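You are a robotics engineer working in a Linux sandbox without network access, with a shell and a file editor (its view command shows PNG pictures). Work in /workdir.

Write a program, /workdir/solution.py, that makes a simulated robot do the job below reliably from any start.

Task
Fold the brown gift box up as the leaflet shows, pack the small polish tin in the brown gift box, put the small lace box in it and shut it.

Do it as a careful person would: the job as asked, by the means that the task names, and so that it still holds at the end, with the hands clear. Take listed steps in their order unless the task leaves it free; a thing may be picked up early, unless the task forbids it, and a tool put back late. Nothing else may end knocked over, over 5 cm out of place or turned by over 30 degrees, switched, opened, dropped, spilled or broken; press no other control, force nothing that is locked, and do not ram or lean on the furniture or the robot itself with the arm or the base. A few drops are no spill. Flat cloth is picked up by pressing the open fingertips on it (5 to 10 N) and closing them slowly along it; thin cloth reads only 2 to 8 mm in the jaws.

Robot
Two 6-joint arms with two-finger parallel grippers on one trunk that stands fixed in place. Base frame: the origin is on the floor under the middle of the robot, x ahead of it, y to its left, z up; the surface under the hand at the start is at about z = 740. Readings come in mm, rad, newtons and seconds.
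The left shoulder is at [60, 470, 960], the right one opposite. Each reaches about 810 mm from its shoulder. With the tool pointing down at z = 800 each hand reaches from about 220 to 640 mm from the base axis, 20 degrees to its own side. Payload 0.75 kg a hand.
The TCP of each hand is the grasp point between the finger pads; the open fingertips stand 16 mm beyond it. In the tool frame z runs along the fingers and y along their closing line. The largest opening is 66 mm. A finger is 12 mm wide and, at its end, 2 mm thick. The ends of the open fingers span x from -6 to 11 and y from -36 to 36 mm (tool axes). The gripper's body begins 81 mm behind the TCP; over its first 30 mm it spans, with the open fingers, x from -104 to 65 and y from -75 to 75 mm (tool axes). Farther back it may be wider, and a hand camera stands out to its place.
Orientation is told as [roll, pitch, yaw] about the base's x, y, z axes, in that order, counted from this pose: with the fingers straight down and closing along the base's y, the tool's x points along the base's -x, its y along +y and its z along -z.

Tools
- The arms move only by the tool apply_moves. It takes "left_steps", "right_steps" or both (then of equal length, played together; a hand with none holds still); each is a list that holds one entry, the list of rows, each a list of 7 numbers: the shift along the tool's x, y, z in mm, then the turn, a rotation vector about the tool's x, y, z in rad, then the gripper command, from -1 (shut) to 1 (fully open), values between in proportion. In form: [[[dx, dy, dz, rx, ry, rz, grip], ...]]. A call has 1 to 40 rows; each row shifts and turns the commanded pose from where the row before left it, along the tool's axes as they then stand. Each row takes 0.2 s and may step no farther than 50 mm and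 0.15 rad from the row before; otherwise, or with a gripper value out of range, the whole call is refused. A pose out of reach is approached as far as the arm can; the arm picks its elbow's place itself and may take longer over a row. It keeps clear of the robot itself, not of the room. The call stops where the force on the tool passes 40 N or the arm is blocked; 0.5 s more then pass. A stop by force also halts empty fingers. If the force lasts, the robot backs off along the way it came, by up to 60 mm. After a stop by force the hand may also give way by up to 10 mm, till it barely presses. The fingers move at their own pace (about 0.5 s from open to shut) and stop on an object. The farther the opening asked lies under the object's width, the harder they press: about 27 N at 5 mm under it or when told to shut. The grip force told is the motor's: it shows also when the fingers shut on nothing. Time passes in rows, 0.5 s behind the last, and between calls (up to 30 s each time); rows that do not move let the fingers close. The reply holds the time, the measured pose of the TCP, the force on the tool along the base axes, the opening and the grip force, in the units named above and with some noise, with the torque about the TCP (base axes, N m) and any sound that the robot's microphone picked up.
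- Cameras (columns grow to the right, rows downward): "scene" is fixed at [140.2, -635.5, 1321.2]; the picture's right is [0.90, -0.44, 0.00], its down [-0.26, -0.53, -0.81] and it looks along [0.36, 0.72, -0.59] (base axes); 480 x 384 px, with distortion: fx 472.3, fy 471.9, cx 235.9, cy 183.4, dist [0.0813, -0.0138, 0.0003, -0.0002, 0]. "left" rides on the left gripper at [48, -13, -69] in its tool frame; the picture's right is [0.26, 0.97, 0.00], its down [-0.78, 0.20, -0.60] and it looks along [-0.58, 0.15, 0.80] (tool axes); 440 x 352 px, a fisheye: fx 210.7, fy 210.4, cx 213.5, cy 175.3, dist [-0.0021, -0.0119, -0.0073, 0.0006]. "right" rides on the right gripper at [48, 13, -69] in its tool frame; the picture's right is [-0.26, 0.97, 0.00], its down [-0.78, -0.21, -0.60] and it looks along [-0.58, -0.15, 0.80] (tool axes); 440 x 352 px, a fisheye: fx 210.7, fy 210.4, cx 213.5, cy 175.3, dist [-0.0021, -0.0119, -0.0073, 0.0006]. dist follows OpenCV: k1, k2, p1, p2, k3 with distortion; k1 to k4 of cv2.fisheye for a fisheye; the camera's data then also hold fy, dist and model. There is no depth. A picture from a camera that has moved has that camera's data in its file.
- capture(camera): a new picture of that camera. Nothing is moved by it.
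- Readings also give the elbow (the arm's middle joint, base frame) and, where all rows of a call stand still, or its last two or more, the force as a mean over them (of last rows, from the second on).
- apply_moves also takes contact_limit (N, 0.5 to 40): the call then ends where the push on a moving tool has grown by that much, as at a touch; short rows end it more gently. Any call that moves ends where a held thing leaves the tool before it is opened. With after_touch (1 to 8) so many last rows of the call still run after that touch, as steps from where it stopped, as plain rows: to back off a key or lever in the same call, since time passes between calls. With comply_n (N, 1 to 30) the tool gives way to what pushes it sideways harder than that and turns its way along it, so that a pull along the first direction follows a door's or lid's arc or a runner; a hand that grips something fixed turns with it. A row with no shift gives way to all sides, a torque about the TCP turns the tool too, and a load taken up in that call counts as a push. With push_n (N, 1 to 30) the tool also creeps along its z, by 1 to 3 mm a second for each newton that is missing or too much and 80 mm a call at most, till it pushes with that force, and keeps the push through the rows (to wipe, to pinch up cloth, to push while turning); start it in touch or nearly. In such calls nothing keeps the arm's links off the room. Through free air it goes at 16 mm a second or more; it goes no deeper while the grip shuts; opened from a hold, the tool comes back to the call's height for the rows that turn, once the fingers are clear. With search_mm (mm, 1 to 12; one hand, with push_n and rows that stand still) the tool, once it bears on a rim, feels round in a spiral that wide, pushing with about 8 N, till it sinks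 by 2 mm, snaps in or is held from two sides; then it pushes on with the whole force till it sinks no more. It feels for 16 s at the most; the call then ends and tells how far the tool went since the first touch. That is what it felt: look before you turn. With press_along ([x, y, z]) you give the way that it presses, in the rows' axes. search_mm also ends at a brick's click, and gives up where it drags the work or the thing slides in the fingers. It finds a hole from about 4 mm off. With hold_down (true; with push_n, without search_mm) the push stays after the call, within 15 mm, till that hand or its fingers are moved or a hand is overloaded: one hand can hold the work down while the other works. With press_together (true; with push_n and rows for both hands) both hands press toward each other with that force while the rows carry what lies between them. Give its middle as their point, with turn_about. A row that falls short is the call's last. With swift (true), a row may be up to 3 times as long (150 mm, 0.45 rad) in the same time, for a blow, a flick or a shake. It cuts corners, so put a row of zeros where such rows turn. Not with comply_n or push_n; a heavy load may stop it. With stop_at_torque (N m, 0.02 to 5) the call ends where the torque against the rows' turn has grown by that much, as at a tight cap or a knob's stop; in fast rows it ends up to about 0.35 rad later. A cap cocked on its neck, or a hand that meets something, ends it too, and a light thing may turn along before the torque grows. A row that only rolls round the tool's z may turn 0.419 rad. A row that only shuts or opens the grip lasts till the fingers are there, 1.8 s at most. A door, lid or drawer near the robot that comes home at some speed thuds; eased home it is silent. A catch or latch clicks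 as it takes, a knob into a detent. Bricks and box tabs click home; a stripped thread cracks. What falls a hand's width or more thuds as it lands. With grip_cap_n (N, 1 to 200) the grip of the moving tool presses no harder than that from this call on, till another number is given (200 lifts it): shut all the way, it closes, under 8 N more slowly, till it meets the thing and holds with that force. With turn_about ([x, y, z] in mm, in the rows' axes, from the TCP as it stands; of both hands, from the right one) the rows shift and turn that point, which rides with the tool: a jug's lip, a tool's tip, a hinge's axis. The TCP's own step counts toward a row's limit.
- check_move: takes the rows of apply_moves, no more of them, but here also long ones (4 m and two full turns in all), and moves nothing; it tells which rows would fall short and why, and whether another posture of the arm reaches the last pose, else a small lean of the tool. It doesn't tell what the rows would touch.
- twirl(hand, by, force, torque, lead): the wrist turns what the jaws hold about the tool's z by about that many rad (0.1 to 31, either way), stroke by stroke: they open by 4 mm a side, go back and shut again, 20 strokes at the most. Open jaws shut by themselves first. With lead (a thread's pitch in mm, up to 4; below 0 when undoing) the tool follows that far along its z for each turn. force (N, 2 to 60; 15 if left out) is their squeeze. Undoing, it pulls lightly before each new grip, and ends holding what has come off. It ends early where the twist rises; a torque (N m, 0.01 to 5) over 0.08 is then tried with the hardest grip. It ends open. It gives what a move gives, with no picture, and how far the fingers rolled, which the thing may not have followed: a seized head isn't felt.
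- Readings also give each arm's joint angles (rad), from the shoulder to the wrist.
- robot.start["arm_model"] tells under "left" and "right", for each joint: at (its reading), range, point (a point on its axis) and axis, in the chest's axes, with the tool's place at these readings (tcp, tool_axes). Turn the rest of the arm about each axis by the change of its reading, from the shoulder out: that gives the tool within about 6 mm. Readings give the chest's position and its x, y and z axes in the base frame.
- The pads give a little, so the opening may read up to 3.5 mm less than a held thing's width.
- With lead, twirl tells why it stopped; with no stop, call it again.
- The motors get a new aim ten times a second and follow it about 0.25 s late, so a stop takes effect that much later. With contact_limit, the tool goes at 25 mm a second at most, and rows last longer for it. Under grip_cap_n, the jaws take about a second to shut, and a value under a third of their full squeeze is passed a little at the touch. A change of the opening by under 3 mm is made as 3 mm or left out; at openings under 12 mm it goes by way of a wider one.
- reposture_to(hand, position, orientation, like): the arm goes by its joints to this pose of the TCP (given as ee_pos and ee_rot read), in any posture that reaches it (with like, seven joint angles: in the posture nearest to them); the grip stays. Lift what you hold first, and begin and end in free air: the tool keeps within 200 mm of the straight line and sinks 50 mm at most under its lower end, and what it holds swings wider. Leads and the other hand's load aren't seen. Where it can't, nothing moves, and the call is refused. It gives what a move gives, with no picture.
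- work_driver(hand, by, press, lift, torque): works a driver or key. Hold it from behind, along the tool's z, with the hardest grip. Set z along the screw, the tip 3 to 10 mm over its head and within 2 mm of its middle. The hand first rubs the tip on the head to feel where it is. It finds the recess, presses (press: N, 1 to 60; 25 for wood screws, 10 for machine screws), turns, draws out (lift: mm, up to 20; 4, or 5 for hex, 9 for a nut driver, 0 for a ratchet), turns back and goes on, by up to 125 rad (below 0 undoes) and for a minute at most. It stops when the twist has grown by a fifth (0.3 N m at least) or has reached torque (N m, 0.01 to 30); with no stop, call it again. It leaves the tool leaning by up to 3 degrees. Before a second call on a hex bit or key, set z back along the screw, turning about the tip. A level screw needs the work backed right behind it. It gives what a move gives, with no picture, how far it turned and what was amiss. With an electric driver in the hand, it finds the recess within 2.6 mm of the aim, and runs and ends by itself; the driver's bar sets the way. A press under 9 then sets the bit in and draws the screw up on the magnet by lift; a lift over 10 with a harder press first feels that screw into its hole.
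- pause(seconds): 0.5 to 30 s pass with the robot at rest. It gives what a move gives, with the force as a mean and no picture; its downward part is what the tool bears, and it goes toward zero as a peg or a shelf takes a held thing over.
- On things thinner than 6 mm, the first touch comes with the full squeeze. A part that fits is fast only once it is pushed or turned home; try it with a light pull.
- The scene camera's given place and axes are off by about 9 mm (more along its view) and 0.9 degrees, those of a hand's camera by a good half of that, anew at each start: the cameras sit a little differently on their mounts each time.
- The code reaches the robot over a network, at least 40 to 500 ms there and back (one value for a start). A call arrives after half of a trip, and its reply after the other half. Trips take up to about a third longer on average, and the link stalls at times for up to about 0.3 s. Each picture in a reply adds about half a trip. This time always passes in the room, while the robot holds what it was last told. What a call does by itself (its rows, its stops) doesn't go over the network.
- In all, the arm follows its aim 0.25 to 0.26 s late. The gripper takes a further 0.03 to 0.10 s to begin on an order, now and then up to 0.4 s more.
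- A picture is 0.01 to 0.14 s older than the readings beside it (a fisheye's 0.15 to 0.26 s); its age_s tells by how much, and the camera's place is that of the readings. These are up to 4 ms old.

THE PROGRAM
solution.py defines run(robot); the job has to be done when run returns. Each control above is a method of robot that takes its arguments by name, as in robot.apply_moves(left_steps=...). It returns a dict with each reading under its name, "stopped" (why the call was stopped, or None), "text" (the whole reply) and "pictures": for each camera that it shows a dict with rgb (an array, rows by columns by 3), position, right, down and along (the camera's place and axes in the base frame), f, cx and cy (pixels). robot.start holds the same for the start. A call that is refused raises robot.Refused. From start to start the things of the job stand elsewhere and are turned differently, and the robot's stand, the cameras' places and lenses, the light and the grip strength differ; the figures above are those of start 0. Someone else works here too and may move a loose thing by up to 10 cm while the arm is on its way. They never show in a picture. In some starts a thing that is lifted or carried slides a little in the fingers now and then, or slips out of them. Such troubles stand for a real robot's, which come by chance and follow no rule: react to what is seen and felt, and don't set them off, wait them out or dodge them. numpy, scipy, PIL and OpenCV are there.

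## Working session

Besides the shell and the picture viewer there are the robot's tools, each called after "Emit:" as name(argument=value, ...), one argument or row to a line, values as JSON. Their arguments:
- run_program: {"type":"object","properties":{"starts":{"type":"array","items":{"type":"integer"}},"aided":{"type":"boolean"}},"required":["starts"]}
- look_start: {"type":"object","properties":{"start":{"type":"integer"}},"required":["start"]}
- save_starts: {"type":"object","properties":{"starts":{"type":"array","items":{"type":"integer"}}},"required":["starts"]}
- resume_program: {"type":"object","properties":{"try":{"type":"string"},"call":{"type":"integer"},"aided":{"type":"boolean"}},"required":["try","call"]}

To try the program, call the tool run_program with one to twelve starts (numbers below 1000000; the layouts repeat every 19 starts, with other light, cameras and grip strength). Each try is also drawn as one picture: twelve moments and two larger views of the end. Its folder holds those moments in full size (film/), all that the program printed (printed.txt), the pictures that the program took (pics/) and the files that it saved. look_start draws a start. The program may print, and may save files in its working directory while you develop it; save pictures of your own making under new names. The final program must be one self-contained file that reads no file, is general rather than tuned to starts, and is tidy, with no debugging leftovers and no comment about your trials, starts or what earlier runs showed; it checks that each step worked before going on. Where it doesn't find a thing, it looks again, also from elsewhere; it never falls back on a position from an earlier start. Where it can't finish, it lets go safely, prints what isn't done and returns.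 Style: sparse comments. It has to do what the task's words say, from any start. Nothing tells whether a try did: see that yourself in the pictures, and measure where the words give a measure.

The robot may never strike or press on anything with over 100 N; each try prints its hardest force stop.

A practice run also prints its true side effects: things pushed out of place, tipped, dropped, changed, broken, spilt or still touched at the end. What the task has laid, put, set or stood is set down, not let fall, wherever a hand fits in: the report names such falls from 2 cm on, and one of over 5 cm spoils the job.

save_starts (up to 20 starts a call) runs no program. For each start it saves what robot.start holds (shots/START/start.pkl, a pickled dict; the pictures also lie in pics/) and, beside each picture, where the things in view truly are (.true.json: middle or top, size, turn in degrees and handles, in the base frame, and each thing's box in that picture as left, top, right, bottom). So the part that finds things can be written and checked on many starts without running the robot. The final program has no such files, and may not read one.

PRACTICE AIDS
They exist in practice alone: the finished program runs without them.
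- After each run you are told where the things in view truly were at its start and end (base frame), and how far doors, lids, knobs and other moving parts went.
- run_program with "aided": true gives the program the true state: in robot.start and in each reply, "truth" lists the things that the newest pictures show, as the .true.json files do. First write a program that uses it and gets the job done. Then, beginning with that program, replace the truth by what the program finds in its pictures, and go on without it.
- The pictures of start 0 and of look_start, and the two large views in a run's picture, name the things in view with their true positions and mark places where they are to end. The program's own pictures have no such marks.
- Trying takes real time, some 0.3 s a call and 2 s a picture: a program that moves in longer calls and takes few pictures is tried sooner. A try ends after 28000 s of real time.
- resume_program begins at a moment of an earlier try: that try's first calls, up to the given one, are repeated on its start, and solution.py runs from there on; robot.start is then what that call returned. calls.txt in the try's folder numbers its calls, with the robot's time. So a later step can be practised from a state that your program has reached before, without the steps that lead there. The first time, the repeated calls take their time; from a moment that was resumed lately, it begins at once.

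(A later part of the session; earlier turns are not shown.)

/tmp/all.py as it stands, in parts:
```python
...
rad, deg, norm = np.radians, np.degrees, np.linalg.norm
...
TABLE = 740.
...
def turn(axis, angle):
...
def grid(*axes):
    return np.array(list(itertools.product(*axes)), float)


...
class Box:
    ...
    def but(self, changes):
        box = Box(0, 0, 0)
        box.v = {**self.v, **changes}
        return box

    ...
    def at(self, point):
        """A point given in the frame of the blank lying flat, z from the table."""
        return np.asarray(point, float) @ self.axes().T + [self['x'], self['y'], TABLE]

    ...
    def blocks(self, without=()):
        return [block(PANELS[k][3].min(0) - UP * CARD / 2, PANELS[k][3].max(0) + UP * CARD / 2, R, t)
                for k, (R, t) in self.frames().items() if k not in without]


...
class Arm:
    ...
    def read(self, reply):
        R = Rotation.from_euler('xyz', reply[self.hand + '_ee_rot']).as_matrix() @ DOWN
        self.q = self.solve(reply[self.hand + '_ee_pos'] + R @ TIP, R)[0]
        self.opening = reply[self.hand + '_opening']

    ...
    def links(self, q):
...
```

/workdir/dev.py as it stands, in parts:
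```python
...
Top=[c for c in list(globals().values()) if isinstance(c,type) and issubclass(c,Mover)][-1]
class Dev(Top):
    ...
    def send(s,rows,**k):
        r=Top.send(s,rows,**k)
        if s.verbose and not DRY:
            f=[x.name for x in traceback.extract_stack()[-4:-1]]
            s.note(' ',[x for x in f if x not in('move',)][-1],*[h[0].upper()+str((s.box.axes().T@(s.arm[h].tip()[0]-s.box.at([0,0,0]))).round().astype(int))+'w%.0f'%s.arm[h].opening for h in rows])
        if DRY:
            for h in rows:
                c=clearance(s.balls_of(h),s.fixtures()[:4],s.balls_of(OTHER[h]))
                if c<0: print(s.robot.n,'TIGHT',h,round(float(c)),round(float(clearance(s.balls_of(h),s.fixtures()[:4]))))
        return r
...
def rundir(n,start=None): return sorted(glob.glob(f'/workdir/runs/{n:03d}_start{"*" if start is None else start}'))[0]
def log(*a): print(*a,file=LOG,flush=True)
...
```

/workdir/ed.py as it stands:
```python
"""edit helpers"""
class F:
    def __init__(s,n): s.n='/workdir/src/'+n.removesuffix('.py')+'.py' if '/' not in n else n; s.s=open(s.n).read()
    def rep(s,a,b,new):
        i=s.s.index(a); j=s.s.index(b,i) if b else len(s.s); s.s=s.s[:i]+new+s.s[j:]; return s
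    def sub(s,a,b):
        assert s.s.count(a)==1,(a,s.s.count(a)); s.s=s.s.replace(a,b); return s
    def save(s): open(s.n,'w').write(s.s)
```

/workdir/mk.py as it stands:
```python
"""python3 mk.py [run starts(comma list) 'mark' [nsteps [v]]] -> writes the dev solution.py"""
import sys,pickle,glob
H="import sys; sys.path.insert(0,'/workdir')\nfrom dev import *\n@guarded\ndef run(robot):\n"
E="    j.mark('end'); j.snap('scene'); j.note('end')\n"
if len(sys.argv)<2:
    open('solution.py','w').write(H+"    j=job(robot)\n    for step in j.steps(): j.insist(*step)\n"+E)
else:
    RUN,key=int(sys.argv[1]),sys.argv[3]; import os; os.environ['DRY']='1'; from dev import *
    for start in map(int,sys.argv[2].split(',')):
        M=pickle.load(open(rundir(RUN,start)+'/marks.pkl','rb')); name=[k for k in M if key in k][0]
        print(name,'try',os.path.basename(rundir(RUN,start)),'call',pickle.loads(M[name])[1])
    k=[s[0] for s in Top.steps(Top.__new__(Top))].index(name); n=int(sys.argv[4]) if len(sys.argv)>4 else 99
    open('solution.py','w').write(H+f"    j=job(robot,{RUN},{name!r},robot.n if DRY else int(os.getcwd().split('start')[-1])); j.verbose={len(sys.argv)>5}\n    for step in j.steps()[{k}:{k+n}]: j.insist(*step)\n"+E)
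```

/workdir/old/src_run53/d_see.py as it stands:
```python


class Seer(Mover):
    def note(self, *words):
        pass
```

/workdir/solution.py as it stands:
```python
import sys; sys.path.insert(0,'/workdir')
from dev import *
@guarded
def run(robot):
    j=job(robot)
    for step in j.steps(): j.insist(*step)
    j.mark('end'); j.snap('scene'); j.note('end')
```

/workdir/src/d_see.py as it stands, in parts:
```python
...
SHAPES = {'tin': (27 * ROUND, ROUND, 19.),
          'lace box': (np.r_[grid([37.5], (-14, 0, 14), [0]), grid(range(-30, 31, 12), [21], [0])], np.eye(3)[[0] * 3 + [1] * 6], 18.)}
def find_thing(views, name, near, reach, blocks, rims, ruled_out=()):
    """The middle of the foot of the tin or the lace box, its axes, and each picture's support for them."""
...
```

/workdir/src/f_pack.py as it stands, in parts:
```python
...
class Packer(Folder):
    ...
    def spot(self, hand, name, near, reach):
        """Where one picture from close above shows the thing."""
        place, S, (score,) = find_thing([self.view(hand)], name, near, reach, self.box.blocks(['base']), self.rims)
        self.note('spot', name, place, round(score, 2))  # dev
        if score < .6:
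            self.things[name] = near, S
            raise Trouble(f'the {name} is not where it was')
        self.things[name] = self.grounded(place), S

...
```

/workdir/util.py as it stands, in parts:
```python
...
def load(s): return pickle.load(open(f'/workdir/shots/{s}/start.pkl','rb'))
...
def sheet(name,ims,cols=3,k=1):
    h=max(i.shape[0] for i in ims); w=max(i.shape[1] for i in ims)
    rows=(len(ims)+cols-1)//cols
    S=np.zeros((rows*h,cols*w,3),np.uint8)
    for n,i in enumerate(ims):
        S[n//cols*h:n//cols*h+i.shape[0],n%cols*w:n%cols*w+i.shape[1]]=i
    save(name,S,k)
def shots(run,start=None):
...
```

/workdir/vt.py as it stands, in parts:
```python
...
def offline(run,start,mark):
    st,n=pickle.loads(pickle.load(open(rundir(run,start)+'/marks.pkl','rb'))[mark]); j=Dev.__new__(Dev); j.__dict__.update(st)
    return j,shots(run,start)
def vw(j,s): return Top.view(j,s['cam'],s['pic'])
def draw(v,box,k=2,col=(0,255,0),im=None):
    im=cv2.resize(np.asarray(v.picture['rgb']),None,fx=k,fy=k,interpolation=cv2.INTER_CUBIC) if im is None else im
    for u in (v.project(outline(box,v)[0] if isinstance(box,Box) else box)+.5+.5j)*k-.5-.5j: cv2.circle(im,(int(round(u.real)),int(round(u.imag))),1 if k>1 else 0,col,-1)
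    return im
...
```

```bash
cd /workdir && grep -n "^def \|^class \|    def " src/d_see.py; awk '/^SHAPES/,/^def find_leaflet|^def find_rims|^def find_clutter/' src/d_see.py | head -90; cat vt.py util.py
```

```text
6:def edge_samples():
28:def stacked(box):
32:def seen_edges(box, eye):
56:def blur(image, sigma):
60:def sample(image, u):
67:class View:
70:    def __init__(self, picture):
87:    def project(self, points, pose=None):
99:    def response(self, u, along, sigma):
107:    def support(self, points, steps, sigma, shifts=None):
115:    def match(self, points, steps, reach):
129:def solve(errors, x, prior, spread, weight, scale, rounds=3):
140:def placed(box, edges):
146:def outline(box, view):
150:def support(views, box, sigma):
154:def slide(views, box, reach, swing, step):
171:def refine(views, box, prior, spread, reaches=(5, 3, 2)):
178:        def errors(x):
188:def agreement(views, box):
200:def track(views, prior, loose, reach=24, swing=8):
204:    def merit(box, sigma=1):
207:    def best_of(boxes, reaches):
224:def aligned(view, edges, reaches):
230:    def pose(x):
249:def find_blank(view):
274:def on_board(flat):
278:def find_leaflet(views, near, reach=480):
300:def find_rims(views, box, leaflet):
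318:def inside(rims, points):
322:def onto_table(rims, points, margin):
328:def find_clutter(views, known, rims):
350:def find_thing(views, name, near, reach, blocks, rims, ruled_out=()):
373:def lettered(view, place):
378:def carried(view, box, to_box):
385:class Seer(Mover):
386:    def __init__(self, robot):
393:    def camera(self, hand, q, errors):
398:    def view(self, camera, picture=None):
407:    def survey(self):
425:    def vantages(self, hand, count, seed):
445:    def calibrate(self, seed):
465:    def adjust(self, views):
473:            def errors(x):
488:    def get_bearings(self):
508:    def peer(self, target, distance, unlike=()):
510:        def plan(hand):
525:    def cheapest(planner, *options):
535:    def locate(self, name, near, views=()):
563:    def grounded(self, places):
567:    def home(self, *hands, aside=0):
584:    def fit(self, views, guesses, loose, *wide):
590:    def look(self, loose=None, others=()):
611:    def glance(self, *hands, loose=None):
621:    def drift(self, hand, point, loose=None):
SHAPES = {'tin': (27 * ROUND, ROUND, 19.),
          'lace box': (np.r_[grid([37.5], (-14, 0, 14), [0]), grid(range(-30, 31, 12), [21], [0])], np.eye(3)[[0] * 3 + [1] * 6], 18.)}


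def find_thing(views, name, near, reach, blocks, rims, ruled_out=()):
    """The middle of the foot of the tin or the lace box, its axes, and each picture's support for them."""
    rim, outward, height = SHAPES[name]
    rim, outward = np.r_[rim, -rim], np.r_[outward, -outward]
    warmth = [np.where(view.robot, np.nan, view.rgb[..., 0] - view.rgb[..., 2]) for view in views]
    masks = [np.log(abs(w) / 12 + 1) * 1.6 if name == 'tin' else np.clip(w, -60, 0) / 35 for w in warmth]
    origin, yaws = near, np.arange(0, 1 if name == 'tin' else 180, 20)
    for reach, step in ((reach, 7), (7, 1)):
        places = near + grid(*[np.arange(-reach, reach + 1, step)] * 2, [0])
        allowed = np.min([inside(rims, places)] + [norm(places - p, axis=1) - 40 for p in ruled_out], 0)
        places = places[allowed >= min(allowed.max(), -step)]
        scores = np.zeros((len(yaws), len(places), len(views)))
        shows = [distance_to(blocks, places + (view.p - places) * np.linspace(.02, .8, 8)[:, None, None]).min(0) > 18 for view in views]
        for (i, S), (k, view) in itertools.product(enumerate(turn(2, rad(yaws))), enumerate(views)):
            normals, margin = outward @ S.T, np.clip(norm(view.p - near) / 55, step + 2, 9)
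            points = places[:, None] + rim @ S.T + ((view.p - places) @ normals.T < 27)[..., None] * height * UP
            inner, outer = (sample(masks[k], view.project(points + m * normals)) for m in (-margin, margin))
            scores[i, :, k] = np.minimum(*np.split(np.tanh(np.nan_to_num(outer - inner)), 2, 1)).mean(1) * shows[k]
        i, k = np.unravel_index(((np.maximum(scores, 0) ** 3).sum(2) / (1 + norm(places - origin, axis=1) / 500)).argmax(), scores.shape[:2])
        near, S, yaws = places[k], turn(2, rad(yaws[i])), yaws[i] + np.arange(-15, 16, 1.5) if len(yaws) > 1 else yaws
    return near, S, scores[i, norm(places - near, axis=1) < 5].max(0)


def lettered(view, place):
    """Whether a top at the tin's height there is printed, unlike a jar's plain lid."""
    return sample(view.light, view.project(place + grid(*[range(-12, 13, 4)] * 2, [19]))[None]).std() > .25


def carried(view, box, to_box):
    """Moves a view along with the box that it was fitted to."""
    S = to_box.axes() @ box.axes().T
    view.R, view.p = S @ view.R, S @ (view.p - box.at([0, 0, 0])) + to_box.at([0, 0, 0])
    return view


class Seer(Mover):
    def __init__(self, robot):
        super().__init__(robot)
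        self.box, self.mount, self.errors = None, {}, {h: np.zeros(12) for h in HANDS}
        for hand, arm in self.arm.items():
            view, (p, R) = View(robot.start['pictures'][hand]), arm.pose(arm.q)
            self.mount[hand] = R.T @ view.R, R.T @ (view.p - p)

    def camera(self, hand, q, errors):
        """A hand camera's true pose; errors are the joints' offsets and the mount's shift and turn."""
        p, R = self.arm[hand].pose(q + errors[:6])
        return R @ from_vec(errors[9:]) @ self.mount[hand][0], p + R @ (self.mount[hand][1] + errors[6:9])

    def view(self, camera, picture=None):
        view = View(picture or self.robot.capture(camera=camera)['pictures'][camera])
        view.camera = camera
        if camera in HANDS:
            R = view.R @ self.mount[camera][0].T
            view.q = self.arm[camera].solve(view.p - R @ self.mount[camera][1], R)[0]
            view.R, view.p = self.camera(camera, view.q, self.errors[camera])
        return view

    def survey(self):
        """Finds the blank and the leaflet roughly, if need be from other places high above the table."""
        views = [self.view(*item) for item in self.robot.start['pictures'].items()]
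        for hand, arm in self.arm.items():
            self.anchor(hand)
        for heading in (30, 0, 60, -30, None):
            found = [(view, box) for view in views for box in [find_blank(view)] if box]
            if found and max(view.score for view, _ in found) > 110 or heading is None:
                break
            for hand, side in zip(HANDS, (-1, 1)):
                p = self.arm[hand].shoulder + turn(2, rad(side * heading)) @ [340, 0, 110]
                self.travel(hand, p, aim(side * heading, 10), WIDE, [block((0, -900, 0), (900, 900, 1020))])
            views = [self.view(camera) for camera in ('scene', *HANDS)]
        if not found:
            raise Trouble('the flat box is nowhere to be seen')
        self.box = max(found, key=lambda item: item[0].score)[1]
        self.leaflet = find_leaflet([carried(view, box, self.box) for view, box in found], self.box.at([0, 0, 0]))

    def vantages(self, hand, count, seed):
        """Poses as unlike each other as may be, from which the hand's camera sees the blank."""
        arm, target = self.arm[hand], self.box.at([0, 50, 0])
        heading = deg(np.arctan2(*(target - arm.shoulder)[1::-1]))
        c = np.random.default_rng(seed).uniform((-40, -15, -35, -100, 230), (40, 40, 35, 100, 360), (3000, 5))
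        Rs = aim(heading + c[:, 0], *c[:, 1:4].T)
        Rm, pm = self.mount[hand]
        sight = Rs @ Rm @ unit([0, -.3, 1])
        ps = target - sight * c[:, 4:] - Rs @ pm
        q, spare = arm.solve(ps, Rs)[:2]
        room = clearance(arm.balls(ps, Rs, WIDE), self.fixtures(), self.balls_of(OTHER[hand]), 0)
"""vision test helpers on recorded shots"""
import os; os.environ['DRY']='1'
import dev; from dev import *
from util import load,save,sheet,shots,truth
dev.LOG=sys.stdout
def offline(run,start,mark):
    st,n=pickle.loads(pickle.load(open(rundir(run,start)+'/marks.pkl','rb'))[mark]); j=Dev.__new__(Dev); j.__dict__.update(st)
    return j,shots(run,start)
def vw(j,s): return Top.view(j,s['cam'],s['pic'])
def draw(v,box,k=2,col=(0,255,0),im=None):
    im=cv2.resize(np.asarray(v.picture['rgb']),None,fx=k,fy=k,interpolation=cv2.INTER_CUBIC) if im is None else im
    for u in (v.project(outline(box,v)[0] if isinstance(box,Box) else box)+.5+.5j)*k-.5-.5j: cv2.circle(im,(int(round(u.real)),int(round(u.imag))),1 if k>1 else 0,col,-1)
    return im
def label(im,t): im=im.copy(); cv2.putText(im,str(t),(3,18),0,.6,(0,255,0),2); return im
import numpy as np, cv2, pickle, json
from PIL import Image
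def load(s): return pickle.load(open(f'/workdir/shots/{s}/start.pkl','rb'))
def truth(s):
    out={}
    for c in ('scene','left','right'):
        for t in json.load(open(f'/workdir/shots/{s}/pics/000_{c}.true.json'))['things']:
            out.setdefault(t['name'],t)
    return out
def save(name,img,k=1):
    if k!=1: img=cv2.resize(img,None,fx=k,fy=k,interpolation=cv2.INTER_CUBIC)
    Image.fromarray(img).save(f'/workdir/v/{name}.png')
def sheet(name,ims,cols=3,k=1):
    h=max(i.shape[0] for i in ims); w=max(i.shape[1] for i in ims)
    rows=(len(ims)+cols-1)//cols
    S=np.zeros((rows*h,cols*w,3),np.uint8)
    for n,i in enumerate(ims):
        S[n//cols*h:n//cols*h+i.shape[0],n%cols*w:n%cols*w+i.shape[1]]=i
    save(name,S,k)
def shots(run,start=None):
    import glob
    d=sorted(glob.glob(f'/workdir/runs/{run:03d}_start{"*" if start is None else start}'))[0]
    out=[]
    with open(d+'/shots.pkl','rb') as f:
        while True:
            try: x=pickle.load(f)
            except EOFError: return out
            out+=x if isinstance(x,list) else [x]
```

```bash
cd /workdir && sed -n 56,98p src/d_see.py; sed -n 445,628p src/d_see.py; cat > t.py <<'E'
from vt import *
j,S=offline(65,16,'making room')
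ims=[]
for i in (22,26,25):
    v=vw(j,S[i]); rim=SHAPES['lace box'][0]; rim=np.r_[rim,-rim]@turn(2,rad(-125)).T+[526,57,758]
    ims.append(draw(v,rim,1))
j,S=offline(65,72,'packing the lace box')
v=vw(j,S[88]); ims.append(draw(v,np.r_[SHAPES['lace box'][0],-SHAPES['lace box'][0]]@turn(2,rad(148)).T+[444,41,761],1))
j,S=offline(65,8,'making room')
for i in (26,29):
    v=vw(j,S[i]); ims.append(draw(v,np.r_[SHAPES['tin'][0],-SHAPES['tin'][0]]+([520,8,759] if i==26 else [298,-545,759]),1))
sheet('a',ims,3,1.2)
E
python3 t.py
```

```text
def blur(image, sigma):
    return cv2.GaussianBlur(image, (0, 0), sigma)


def sample(image, u):
    """An image's values at complex pixel places, nought outside."""
    flat = u.reshape(-1, u.shape[-1])
    values = cv2.remap(image, flat.real.astype(np.float32), flat.imag.astype(np.float32), cv2.INTER_LINEAR)
    return values.reshape(u.shape + image.shape[2:])


class View:
    """A picture and where it was taken from. Pixel places are complex numbers."""

    def __init__(self, picture):
        self.picture, self.rgb = picture, blur(np.asarray(picture['rgb'], np.float32), .6)
        u, _, vt = np.linalg.svd(np.column_stack([picture[k] for k in ('right', 'down', 'along')]))
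        self.R, self.p = u @ vt, np.array(picture['position'], float)
        red, green, blue = np.moveaxis(self.rgb, -1, 0)
        dark = cv2.morphologyEx(np.uint8((abs(red - blue) < 22 + 18 * (blue > red)) & (green < 100)), cv2.MORPH_OPEN, np.ones((4, 4)))
        labels = cv2.connectedComponents(dark)[1]
        self.robot = cv2.dilate(dark * np.isin(labels, np.r_[labels[0], labels[-1], labels[:, 0], labels[:, -1]]), np.ones((5, 5))) > 0
        self.clear = np.float32(cv2.dilate(dark, np.ones((7, 7))) == 0)
        log = np.log(self.rgb + 30)
        self.light, self.hue = log @ np.float32([.3, .5, .2]), blur(log @ np.float32([-1, 2, -1]), .9)
        self.yellow = log[..., 1] - log[..., 2]
        tensor = sum((cv2.Scharr(c, -1, 1, 0) + 1j * cv2.Scharr(c, -1, 0, 1)) ** 2 for c in (self.light / 32, self.hue / 14))
        size = np.sqrt(abs(tensor))
        tensor *= self.clear * 2 / (size + blur(size, 2.5) + .02) ** 2
        self.edges = {0: np.dstack([tensor.real, tensor.imag]).astype(np.float32)}

    def project(self, points, pose=None):
        c, d = self.picture, self.picture['dist']
        R, p = pose or (self.R, self.p)
        x, y, z = np.moveaxis(np.float32((points - p) @ R) if np.size(points) > 3e4 else (points - p) @ R, -1, 0)
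        r = np.sqrt(x * x + y * y) + 1e-9
        if c['model'] == 'fisheye':
            t, last = np.minimum(np.arctan2(r, z), 1.5), d[2] + d[3]
        else:
            t, last = np.minimum(r / np.maximum(z, 1e-3), 1.4), d[4]
        scale = t * (1 + t * t * (float(d[0]) + t * t * (float(d[1]) + t * t * float(last)))) / r
        return c['cx'] + c['f'] * x * scale + 1j * (c['cy'] + c['fy'] * y * scale)

    def calibrate(self, seed):
        """Learns both arms' joint offsets and camera mounts from pictures of the flat blank."""
        views, below = [], [block((0, -900, 0), (900, 900, TABLE + 90))]
        for hand in HANDS:
            for p, R in self.vantages(hand, 8, seed):
                try:
                    self.travel(hand, p, R, WIDE, below, rest=2)
                except Trouble as why:
                    self.note('VANTAGE', why)  # dev
                    self.anchor(hand)
                    continue
                view = self.view(hand)
                box = find_blank(view)
                if box:
                    views.append(carried(view, box, self.box))
            self.stand_by(hand, below)
        views = self.adjust(views)
        self.home(*HANDS)
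        return views

    def adjust(self, views):
        keys = ['x', 'y', 'yaw', *CREASES]
        spread = np.r_[50, 50, 10, [.7] * len(CREASES), np.tile([.01, .01, .01, .035, .035, .06] + [5] * 3 + [.008] * 3, 2)]
        x = prior = np.r_[[self.box[k] for k in keys], np.zeros(24)]
        for scales in ((30, 10, 3, 1), (1, .6)):
            edges = [seen_edges(self.box, view.p) for view in views]
            normal, target, weight = map(np.concatenate, zip(*[view.match(*placed(self.box, e), 2) for view, e in zip(views, edges)]))

            def errors(x):
                self.box, self.errors = self.box.but(dict(zip(keys, x))), dict(zip(HANDS, np.split(x[len(keys):], 2)))
                (Rs, ts), u = stacked(self.box), []
                for view, (owner, spots, _) in zip(views, edges):
                    view.R, view.p = self.camera(view.camera, view.q, self.errors[view.camera])
                    u.append(view.project(np.einsum('nij,nj->ni', Rs[owner], spots) + ts[owner]))
                return ((np.concatenate(u) - target) / normal).real

            for scale in scales:
                x = solve(errors, x, prior, spread, weight * .3, scale)
            errors(x)
        for hand in HANDS:
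            self.arm[hand].offset = self.errors[hand][:6]
        return [view for view in views if agreement([view], self.box)[0] > .7]

    def get_bearings(self):
        """Calibrates the arms and finds the blank, the leaflet, the table's edges and the things to pack."""
        self.survey()
        for seed in range(3):
            views = self.calibrate(seed)
            self.note('calibrated', len(views), *[(deg(e[:6]), e[6:9]) for e in self.errors.values()])  # dev
            if min(sum(view.camera == h for view in views) for h in HANDS) >= 6:
                break
            self.look()
        else:
            raise Trouble('the pictures of the flat box do not agree')
        self.margin = 13
        self.leaflet = find_leaflet(views, self.leaflet[0][1] * [1, 1, 0] + TABLE * UP, 72) if self.leaflet else \
            find_leaflet(views, self.box.at([0, 0, 0]))
        self.rims = find_rims(views, self.box, self.leaflet)
        self.locate('lace box', self.box.at([0, 0, 0]), views)
        self.locate('tin', self.things['lace box'][0], views)
        self.clutter = find_clutter(views, self.box.blocks() + self.fixtures(), self.rims)
        self.note('scene', self.leaflet and self.leaflet[0][1], [round(float(r[1])) for r in self.rims], len(self.clutter))  # dev

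    def peer(self, target, distance, unlike=()):
        """A picture from above a place, by the hand that gets there best and from a new side."""
        def plan(hand):
            heading = deg(np.arctan2(*(target - self.arm[hand].shoulder)[1::-1]))
            c = grid((0, 25, -25), range(-20, 41, 10), (0, 20, -20), (0, 40, 90))
            Rs, (Rm, pm) = aim(heading + c[:, 0], c[:, 1], c[:, 2]), self.mount[hand]
            sight = Rs @ Rm @ unit([0, -.4, 1])
            ps = target - sight * (distance + c[:, 3:]) - Rs @ pm
            liking = abs(c[:, 0]) / 25 + 12 * (1 + sight[:, 2]) + c[:, 3] / 40 + sum(3 * (sight @ other > .95) for other in unlike)
            i, cost = self.choose(hand, ps[:, None], Rs, WIDE, liking, self.box.blocks(), self.balls_of(OTHER[hand]))
            return dict(p=ps[i], R=Rs[i], cost=cost + norm(ps[i] - self.arm[hand].shoulder) / 200)

        hand, best = self.cheapest(plan)
        self.travel(hand, best['p'], best['R'], WIDE, self.box.blocks(), rest=2)
        return self.view(hand)

    @staticmethod
    def cheapest(planner, *options):
        """The hand whose plan costs less, and that plan."""
        plans = []
        for hand, *choice in itertools.product(HANDS, *options):
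            with contextlib.suppress(Blocked):
                plans.append((hand, planner(hand, *choice)))
        if not plans:
            raise Blocked('neither hand gets there')
        return min(plans, key=lambda item: item[1]['cost'])

    def locate(self, name, near, views=()):
        """Looks over the table, nearest places first, till one picture is beyond doubt or two from different sides agree."""
        views, checked = list(views), []
        targets = sorted(grid((330, 480), range(-450, 451, 180), [TABLE]), key=lambda p: norm(p - near))
        targets = [p for p in [near, *targets] if inside(self.rims, p) > -60]
        while len(checked) < 12:
            blocks = self.leaflet + self.box.blocks(['base'])
            ruled_out = [p for p in checked if sum(norm(p - other) < 30 for other in checked) > 1]
            found = []
            while views and len(found) < 3 and not any(scores.max() > .8 for *_, scores in found):
                found.append(find_thing(views, name, near, 420, blocks, self.rims, ruled_out + [place for place, *_ in found]))
            place, S, scores = max(found, key=lambda item: item[2].max(), default=(near, None, np.zeros(1)))
            self.note('locate', name, place, np.sort(scores)[-3:].round(2).tolist())  # dev
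            sights = [unit(place - view.p) for view, score in zip(views, scores) if score > .6]
            plain = any(score > .8 and norm(place - view.p) < 400 and (name != 'tin' or lettered(view, place)) for view, score in zip(views, scores))
            if plain or scores.max() > .72 and any(a @ b < .97 for a in sights for b in sights):
                self.things[name] = self.grounded(place), S
                return
            with contextlib.suppress(Blocked):
                if scores.max() > (.72 if targets else .35):
                    checked.append(place)
                    views.append(self.peer(place, 240, sights))
                elif targets:
                    views.append(self.peer(targets.pop(0), 310))
                else:
                    break
        raise Trouble(f'the {name} is nowhere to be seen')

    def grounded(self, places):
        local = (places - self.box.at([0, 0, 0])) @ self.box.axes()
        return places * [1, 1, 0] + (TABLE + CARD * (abs(local[..., :2]) < (86, 66)).all(-1))[..., None] * UP

    def home(self, *hands, aside=0):
        """The hands go to where their cameras see the box; one that is hemmed in waits for the other."""
        centre, queue = self.box.at([0, 30, 0]), list(hands)
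        for turns, hand in enumerate(queue):
            span = (centre - self.arm[hand].shoulder) * [1, 1, 0]
            c = grid(np.array([0, 12, -12, 24, -24]) + aside * np.sign(span[1]), (22, 32), (0, 40, 80, 130), (0, 50))
            Rs = aim(deg(np.arctan2(span[1], span[0])) + c[:, 0], c[:, 1])
            ps = centre + Rs[:, :, 1] @ turn(2, rad(90)).T * (170 + c[:, 2:3]) + (220 + c[:, 3:]) * UP
            liking = abs(c[:, 0] - c[0, 0]) / 12 + (c[:, 1] - 22) / 8 + c[:, 2] / 30 + c[:, 3] / 40
            try:
                i, _ = self.choose(hand, ps[:, None], Rs, WIDE, liking, self.box.blocks(), self.balls_of(OTHER[hand]))
                self.travel(hand, ps[i], Rs[i], WIDE, self.box.blocks(), rest=1)
            except Blocked:
                if turns or len(hands) < 2:
                    raise
                queue.append(hand)

    def fit(self, views, guesses, loose, *wide):
        box = max((track(views, guess, loose, *wide) for guess in guesses),
                  key=lambda box: support(views, box, 1) - sum(min(abs(box[k] - self.box[k]) * .7, 10) for k in loose))
        self.note('fit', len(views), wide, '%.2f %d' % agreement(views, box), support(views, box, 1).round(), box=box)  # dev
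        return box, agreement(views, box)[0]

    def look(self, loose=None, others=()):
        """Finds the box again. In doubt, the hands look from other sides too, and the search is widened."""
        loose, guesses = loose or {}, [self.box, *others]
        views = [self.view(h) for h in HANDS]
        box, share = self.fit(views, guesses, loose)
        if share < .62:
            box, share = max((box, share), self.fit(views, guesses, loose, 120, 36), key=lambda item: item[1])
        if share < .62 or any(abs(box[k] - self.box[k]) > 14 for k in loose if 'ear' not in k or self.box[k] > 45):
            self.box = box if share > .62 else self.box
            for hand in HANDS:
                with contextlib.suppress(Blocked):
                    self.home(hand, aside=-50)
                    views.append(self.view(hand))
                    self.home(hand)
            box, share = self.fit(views, [box, *guesses], loose)
            if share < .58:
                box, share = self.fit(views, [box, *guesses], {**{k: (box[k] - 40, box[k] + 40) for k in CREASES}, **loose}, 160, 60)
        if share < .5:
            raise Trouble('the box is not to be made out')
        self.box = box

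    def glance(self, *hands, loose=None):
        """Finds the box from where the hands are, where it should be or else farther off."""
        views = [self.view(hand) for hand in hands]
        box, share = self.fit(views, [self.box], loose or {})
        if share < .55:
            box, share = max((box, share), self.fit(views, [self.box], loose or {}, 120, 36), key=lambda item: item[1])
        if share < .5:
            raise Trouble('the box is not where it was')
        self.box = box

    def drift(self, hand, point, loose=None):
        """How far a point of the box has just been dragged, as far as this hand's camera can tell."""
        box, share = self.fit([self.view(hand)], [self.box], loose or {})
        moved = box.at(point) - self.box.at(point)
        if share < .6 or norm(moved) > 20:
            return 0 * UP
        self.box = box
        return moved
```

View /workdir/v/a.png

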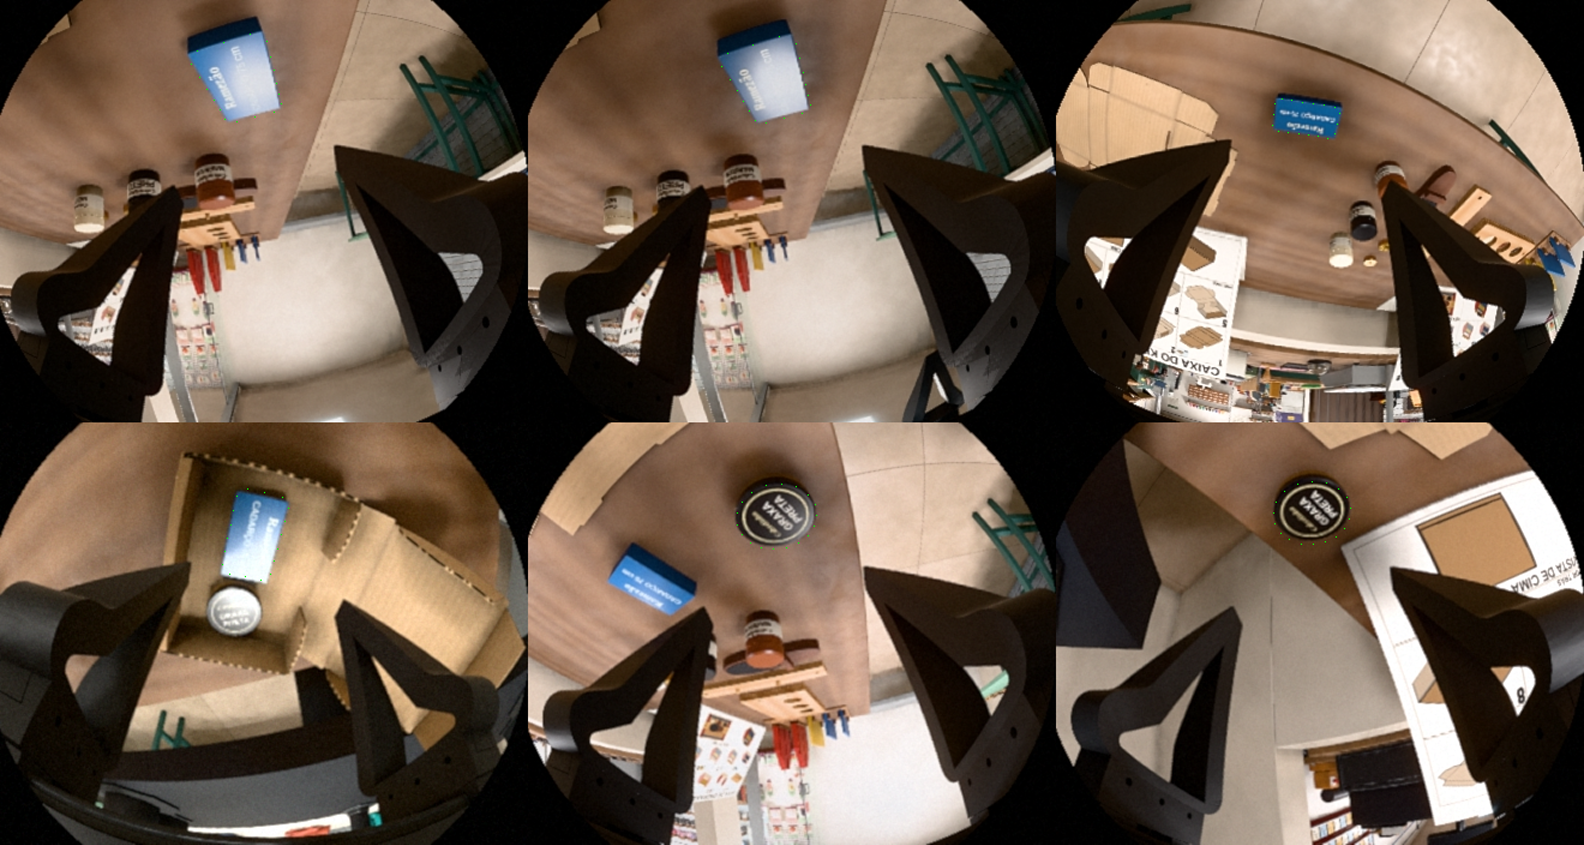

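```bash
cd /workdir && cat dry.py | head -40; cat > t.py <<'E'
from vt import *
import re,glob
rows=[]
src=open('/tmp/all.py').read()
import dev
for d in sorted(glob.glob('runs/06[2-5]_start*')):
    run,start=map(int,re.findall(r'(\d+)_start(\d+)',d)[0])
    try: L=open(d+'/log.txt').read(); M=pickle.load(open(d+'/marks.pkl','rb')); S=shots(run,start)
    except Exception as e: continue
    for m in re.finditer(r'\n\d+ spot (lace box|tin) \[(.*?)\] ([-\d.]+).*?#(\d+) true \[(.*?)\] yaw ([-\d.]+)',L):
        name,p,sc,i,t,yaw=m.groups(); rows.append((run,start,name,np.array(p.split(),float),float(sc),int(i),np.array(t.split(),float),float(yaw)))
pickle.dump(rows,open('v/spots.pkl','wb'))
for n in('tin','lace box'):
    print(n,sorted(round(r[4],2) for r in rows if r[2]==n))
E
python3 t.py
```

```text
"""kinematic dry run of solution.py: python3 dry.py [start]"""
import sys,os,runpy,time
os.environ['DRY']='1'
from util import load
import dev; from dev import *
from dry_mock import Mock
os.makedirs('/tmp/dry',exist_ok=True); os.chdir('/tmp/dry'); t=time.time()
runpy.run_path('/workdir/solution.py')['run'](Mock(int(sys.argv[1]) if len(sys.argv)>1 else 0)); print('dry ok',round(time.time()-t,1),'s')
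tin [0.57, 0.65, 0.82, 0.86, 0.86, 0.86, 0.88, 0.88, 0.9, 0.9, 0.9, 0.9, 0.91, 0.91, 0.91, 0.91, 0.92, 0.92, 0.92, 0.93, 0.93, 0.93, 0.93, 0.93, 0.93, 0.93, 0.94, 0.94, 0.94, 0.94, 0.95, 0.95, 0.95, 0.95, 0.96, 0.96, 0.96]
lace box [0.37, 0.39, 0.39, 0.4, 0.4, 0.41, 0.41, 0.46, 0.46, 0.47, 0.49, 0.52, 0.54, 0.59, 0.59, 0.6, 0.65, 0.68, 0.68, 0.71, 0.72, 0.76, 0.78, 0.8, 0.8, 0.83, 0.85, 0.88, 0.94, 0.94, 0.94, 0.94, 0.94, 0.94, 0.94, 0.94, 0.94, 0.94, 0.94, 0.94, 0.94, 0.94, 0.94, 0.94, 0.94, 0.94]
```

```bash
cd /workdir && cat > t.py <<'E'
from vt import *
import dev,re
rows=[r for r in pickle.load(open('v/spots.pkl','rb')) if r[2]=='lace box']
src=open('/tmp/all.py').read()
f=src[src.index('def find_thing'):src.index('def lettered')]
old="np.clip(w, -60, 0) / 35"
V={}
for k,new in dict(old=old,a="np.clip(w, -60, 0) / 35 + np.clip(w, 0, 30) / 45",b="np.clip(w, -60, 0) / 35 + np.clip(w, 0, 30) / 30").items():
    g=dict(vars(dev)); exec(f.replace(old,new),g); V[k]=g['find_thing']
cache={}
for run,start,name,p,sc,i,t,yaw in rows:
    if (run,start)==(65,16) and i>30: continue
    if (run,start) not in cache:
        M=pickle.load(open(rundir(run,start)+'/marks.pkl','rb')); cache={(run,start):offline(run,start,list(M)[-1])}
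    j,S=cache[run,start]; s=S[i]; j.box=j.box.but(s['prior']); v=vw(j,s); o=[]
    for k,F in V.items():
        q,R,(score,)=F([v],name,p,35 if p[2]>741 or t[2]>751 else 119,j.box.blocks(['base']),j.rims)
        _,_,(neg,)=F([v],name,p,119,j.box.blocks(['base']),j.rims,[p+d for d in grid((-25,0,25),(-25,0,25),[0])])
        o.append('%s %.2f/%.2f %3.0f %3.0f %5.1f'%(k,score,neg,*(q-t)[:2],(deg(np.arctan2(R[1,0],R[0,0]))-yaw+90)%180-90))
    if sc<.9 or start%4==0: print(run,start,i,' | '.join(o))
E
OMP_NUM_THREADS=1 python3 t.py
```

```text
62 19 69 old 0.60/0.12  -2   2  -4.5 | a 0.86/0.25  -1   2  -4.5 | b 0.92/0.31  -1   2  -4.5
62 23 69 old 0.78/0.00   2  -4  -2.0 | a 0.93/0.12   1  -3  -2.0 | b 0.96/0.17   0  -3  -0.5
62 24 62 old 0.94/0.00  -5   4   0.5 | a 0.98/0.06  -5   4   0.5 | b 0.99/0.08  -5   4   0.5
62 24 65 old 0.65/0.00  -0   4  -1.0 | a 0.86/0.14  -0   5  -1.0 | b 0.93/0.21  -2   5   2.0
63 42 73 old 0.54/0.00   3  -3  -3.0 | a 0.83/0.14   1  -1  -1.5 | b 0.91/0.19   1  -1  -1.5
63 42 77 old 0.71/0.00   0  -2   0.0 | a 0.91/0.18   0  -2  -1.5 | b 0.95/0.25   0  -2  -1.5
63 42 80 old 0.72/0.00   2  -3  -4.5 | a 0.91/0.19   1  -2  -4.5 | b 0.95/0.27   1  -2  -4.5
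63 49 68 old 0.68/0.00  -2  -0  -2.0 | a 0.90/0.19  -2  -0  -0.5 | b 0.94/0.26  -2  -0  -0.5
63 51 78 old 0.83/0.00   0  -4  -2.0 | a 0.87/0.00   0  -4  -2.0 | b 0.88/-0.00   0  -4  -2.0
63 56 77 old 0.94/0.00  12  -4  -0.5 | a 0.98/0.06  12  -4  -0.5 | b 0.99/0.08  12  -4  -0.5
63 56 80 old 0.80/0.01  10  -8  -0.5 | a 0.94/0.20   9  -8  -0.5 | b 0.97/0.27   9  -8  -0.5
64 45 69 old 0.88/0.10   4  -5  -1.5 | a 0.96/0.29   2  -3  -3.0 | b 0.98/0.32   2  -3  -3.0
64 58 68 old 0.76/0.02   5  -4  -4.5 | a 0.92/0.21   4  -2  -1.5 | b 0.96/0.27   4  -2  -1.5
64 64 68 old 0.94/0.00   4  -2  -1.0 | a 0.98/0.12   4  -2  -1.0 | b 0.99/0.17   4  -2  -1.0
64 64 71 old 0.52/0.02   1  -2  -0.5 | a 0.83/0.16   1  -2   1.0 | b 0.90/0.21   1  -2   1.0
65 16 22 old 0.59/0.00  -8  -4  -1.0 | a 0.86/0.02  -8  -4  -1.0 | b 0.93/0.02  -8  -4  -1.0
65 16 26 old 0.39/0.00  -7  -5  -1.0 | a 0.77/0.02  -7  -5  -1.0 | b 0.87/0.02  -7  -5   0.5
65 16 30 old 0.42/0.00  -7  -5  -1.0 | a 0.79/0.03  -7  -5  -2.5 | b 0.88/0.04  -7  -5  -2.5
65 6 66 old 0.68/0.00  -3  -1  -2.5 | a 0.90/0.17  -4   0  -4.0 | b 0.94/0.24  -4   0  -2.5
65 72 85 old 0.94/0.00   5  -5   0.0 | a 0.98/0.05   5  -6   0.0 | b 0.99/0.07   4  -6   0.0
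65 72 88 old 0.49/0.00   5  -8   1.0 | a 0.82/0.14   3  -6  -0.5 | b 0.90/0.19   3  -6  -0.5
65 8 33 old 0.80/0.00  -2   3  -1.0 | a 0.94/0.06  -2   3  -1.0 | b 0.97/0.08  -2   3  -1.0
65 8 36 old 0.85/0.00   2   0  -1.5 | a 0.95/0.05   2   0   0.0 | b 0.98/0.06   2   0   0.0
```

```bash
cd /workdir && python3 - <<'E'
from ed import F
f=F('d_see'); f.sub("np.clip(w, -60, 0) / 35 for w","np.interp(w, (-60, 0, 30), (-1.7, 0, .67)).astype(np.float32) for w"); f.save()
E
grep -n "masks = " src/d_see.py; cat > t.py <<'E'
from vt import *
import dev,re,glob
for d in sorted(glob.glob('runs/06[2-5]_start*'))[int(sys.argv[1])::2]:
    run,start=map(int,re.findall(r'(\d+)_start(\d+)',d)[0])
    try:
        M=pickle.load(open(d+'/marks.pkl','rb')); L=open(d+'/log.txt').read()
        m=re.search(r'locate lace box \[(.*?)\] (\[.*?\]).*?true \[(.*?)\]',L); t=np.array(m[3].split(),float)
    except Exception as e: continue
    j,S=offline(run,start,list(M)[1]); V=[vw(j,s) for s in S[:16]]
    b=j.leaflet+j.box.blocks(['base'])
    q,R,sc=find_thing(V,'lace box',j.box.at([0,0,0]),420,b,j.rims)
    q2,R,sc2=find_thing(V,'lace box',j.box.at([0,0,0]),420,b,j.rims,[q+d for d in grid((-25,0,25),(-25,0,25),[0])])
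    print(run,start,(q-t)[:2],np.sort(sc)[-3:].round(2).tolist(),'old',m[2],'second',q2[:2],np.sort(sc2)[-3:].round(2).tolist(),flush=True)
E
(OMP_NUM_THREADS=1 python3 t.py 0 > v/o0.txt 2>&1 &  OMP_NUM_THREADS=1 python3 t.py 1 > v/o1.txt 2>&1; wait); cat v/o0.txt v/o1.txt | cut -c1-170
```

```text
355:    masks = [np.log(abs(w) / 12 + 1) * 1.6 if name == 'tin' else np.interp(w, (-60, 0, 30), (-1.7, 0, .67)).astype(np.float32) for w in warmth]
62 19 [ 0.3 -1.6] [0.98, 0.98, 0.98] old [0.94, 0.94, 0.94] second [468.3 375.4] [0.0, 0.0, 0.42]
62 21 [-0.7  7.9] [0.92, 0.96, 0.97] old [0.75, 0.86, 0.88] second [801.3 445.9] [0.0, 0.0, 0.25]
62 23 [ 2.9 -1.7] [0.98, 0.98, 0.98] old [0.92, 0.94, 0.94] second [600.9  98.3] [0.0, 0.0, 0.14]
Traceback (most recent call last):
  File "/workdir/t.py", line 9, in <module>
    j,S=offline(run,start,list(M)[1]); V=[vw(j,s) for s in S[:16]]
        ~~~~~~~^^^^^^^^^^^^^^^^^^^^^^
  File "/workdir/vt.py", line 8, in offline
    return j,shots(run,start)
             ~~~~~^^^^^^^^^^^
  File "/workdir/util.py", line 24, in shots
    with open(d+'/shots.pkl','rb') as f:
         ~~~~^^^^^^^^^^^^^^^^^^^^^
FileNotFoundError: [Errno 2] No such file or directory: '/workdir/runs/062_start25/shots.pkl'
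62 20 [ 5.1 -0.9] [0.97, 0.98, 0.98] old [0.91, 0.92, 0.94] second [594.1 178.1] [0.0, 0.18, 0.22]
62 22 [ 0.5 -4.6] [0.97, 0.98, 0.98] old [0.92, 0.92, 0.94] second [361.5 297.4] [0.16, 0.16, 0.3]
62 24 [-2.7  3.2] [0.98, 0.98, 0.98] old [0.93, 0.94, 0.94] second [437.3 286.2] [0.18, 0.2, 0.32]
62 26 [3.7 2.4] [0.97, 0.98, 0.98] old [0.9, 0.93, 0.93] second [381.7 278.4] [0.12, 0.19, 0.28]
Traceback (most recent call last):
  File "/workdir/t.py", line 9, in <module>
    j,S=offline(run,start,list(M)[1]); V=[vw(j,s) for s in S[:16]]
        ~~~~~~~^^^^^^^^^^^^^^^^^^^^^^
  File "/workdir/vt.py", line 8, in offline
    return j,shots(run,start)
             ~~~~~^^^^^^^^^^^
  File "/workdir/util.py", line 24, in shots
    with open(d+'/shots.pkl','rb') as f:
         ~~~~^^^^^^^^^^^^^^^^^^^^^
FileNotFoundError: [Errno 2] No such file or directory: '/workdir/runs/062_start32/shots.pkl'
```

```bash
cd /workdir && python3 - <<'E'
from ed import F
f=F('f_pack'); f.sub("if score < .6:","if score < (.45 if norm(place - near) < 12 else .6):"); f.save()
s=open('dev.py').read()
s=s.replace("""        r=Top.send(s,rows,**k)
""","""        try: r=Top.send(s,rows,**k)
        finally:
            for h,way in rows.items():
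                a=s.arm[h]; L=[a.links(w[0]) for w in way]; low=[norm(l[3][3]-a.shoulder) for l in L if l[0][2]<TABLE+60]
                if low:
                    with open('forces.txt','a') as f: print(s.robot.n,h,round(min(low)),round(low[-1]),round(max(low)),round(norm(way[-1][2]),1),round(norm(s.robot.last.get(h+'_ft_force',0)),1),[x.name for x in traceback.extract_stack()[-5:-1] if x.name not in('move','grip','send')][-1],file=f)
""")
open('dev.py','w').write(s)
E
python3 mk.py; for n in 0 1 2 13; do rm -f /tmp/dry/forces.txt; OMP_NUM_THREADS=1 python3 dry.py $n | tail -1; python3 - <<'E'
import collections
d=collections.defaultdict(lambda:999)
for l in open('/tmp/dry/forces.txt'):
    n,h,a,b,c,f,F,name=l.split(); d[name,h[0]]=min(d[name,h[0]],int(a))
print(sorted((v,*k) for k,v in d.items())[:9])
E
done
```

```text
dry ok 40.8 s
[(205, 'shift', 'r'), (292, 'shut', 'r'), (320, 'carry', 'l'), (344, 'crease', 'l'), (345, 'crease', 'r'), (363, 'rise', 'l'), (368, 'rise', 'r'), (369, 'roll', 'l'), (371, 'lift_lid', 'r')]
dry ok 42.8 s
[(203, 'shift', 'r'), (301, 'shut', 'r'), (344, 'crease', 'l'), (345, 'crease', 'r'), (363, 'rise', 'l'), (368, 'rise', 'r'), (369, 'roll', 'l'), (384, 'carry', 'l'), (386, 'raise_back', 'l')]
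dry ok 45.4 s
[(205, 'shift', 'r'), (292, 'shut', 'r'), (327, 'carry', 'l'), (344, 'crease', 'l'), (345, 'crease', 'r'), (353, 'lift_lid', 'r'), (363, 'rise', 'l'), (368, 'rise', 'r'), (369, 'roll', 'l')]
dry ok 45.2 s
[(187, 'shift', 'r'), (292, 'shut', 'r'), (311, 'carry', 'l'), (344, 'crease', 'l'), (345, 'crease', 'r'), (363, 'rise', 'l'), (368, 'rise', 'r'), (369, 'roll', 'l'), (408, 'press', 'r')]
```

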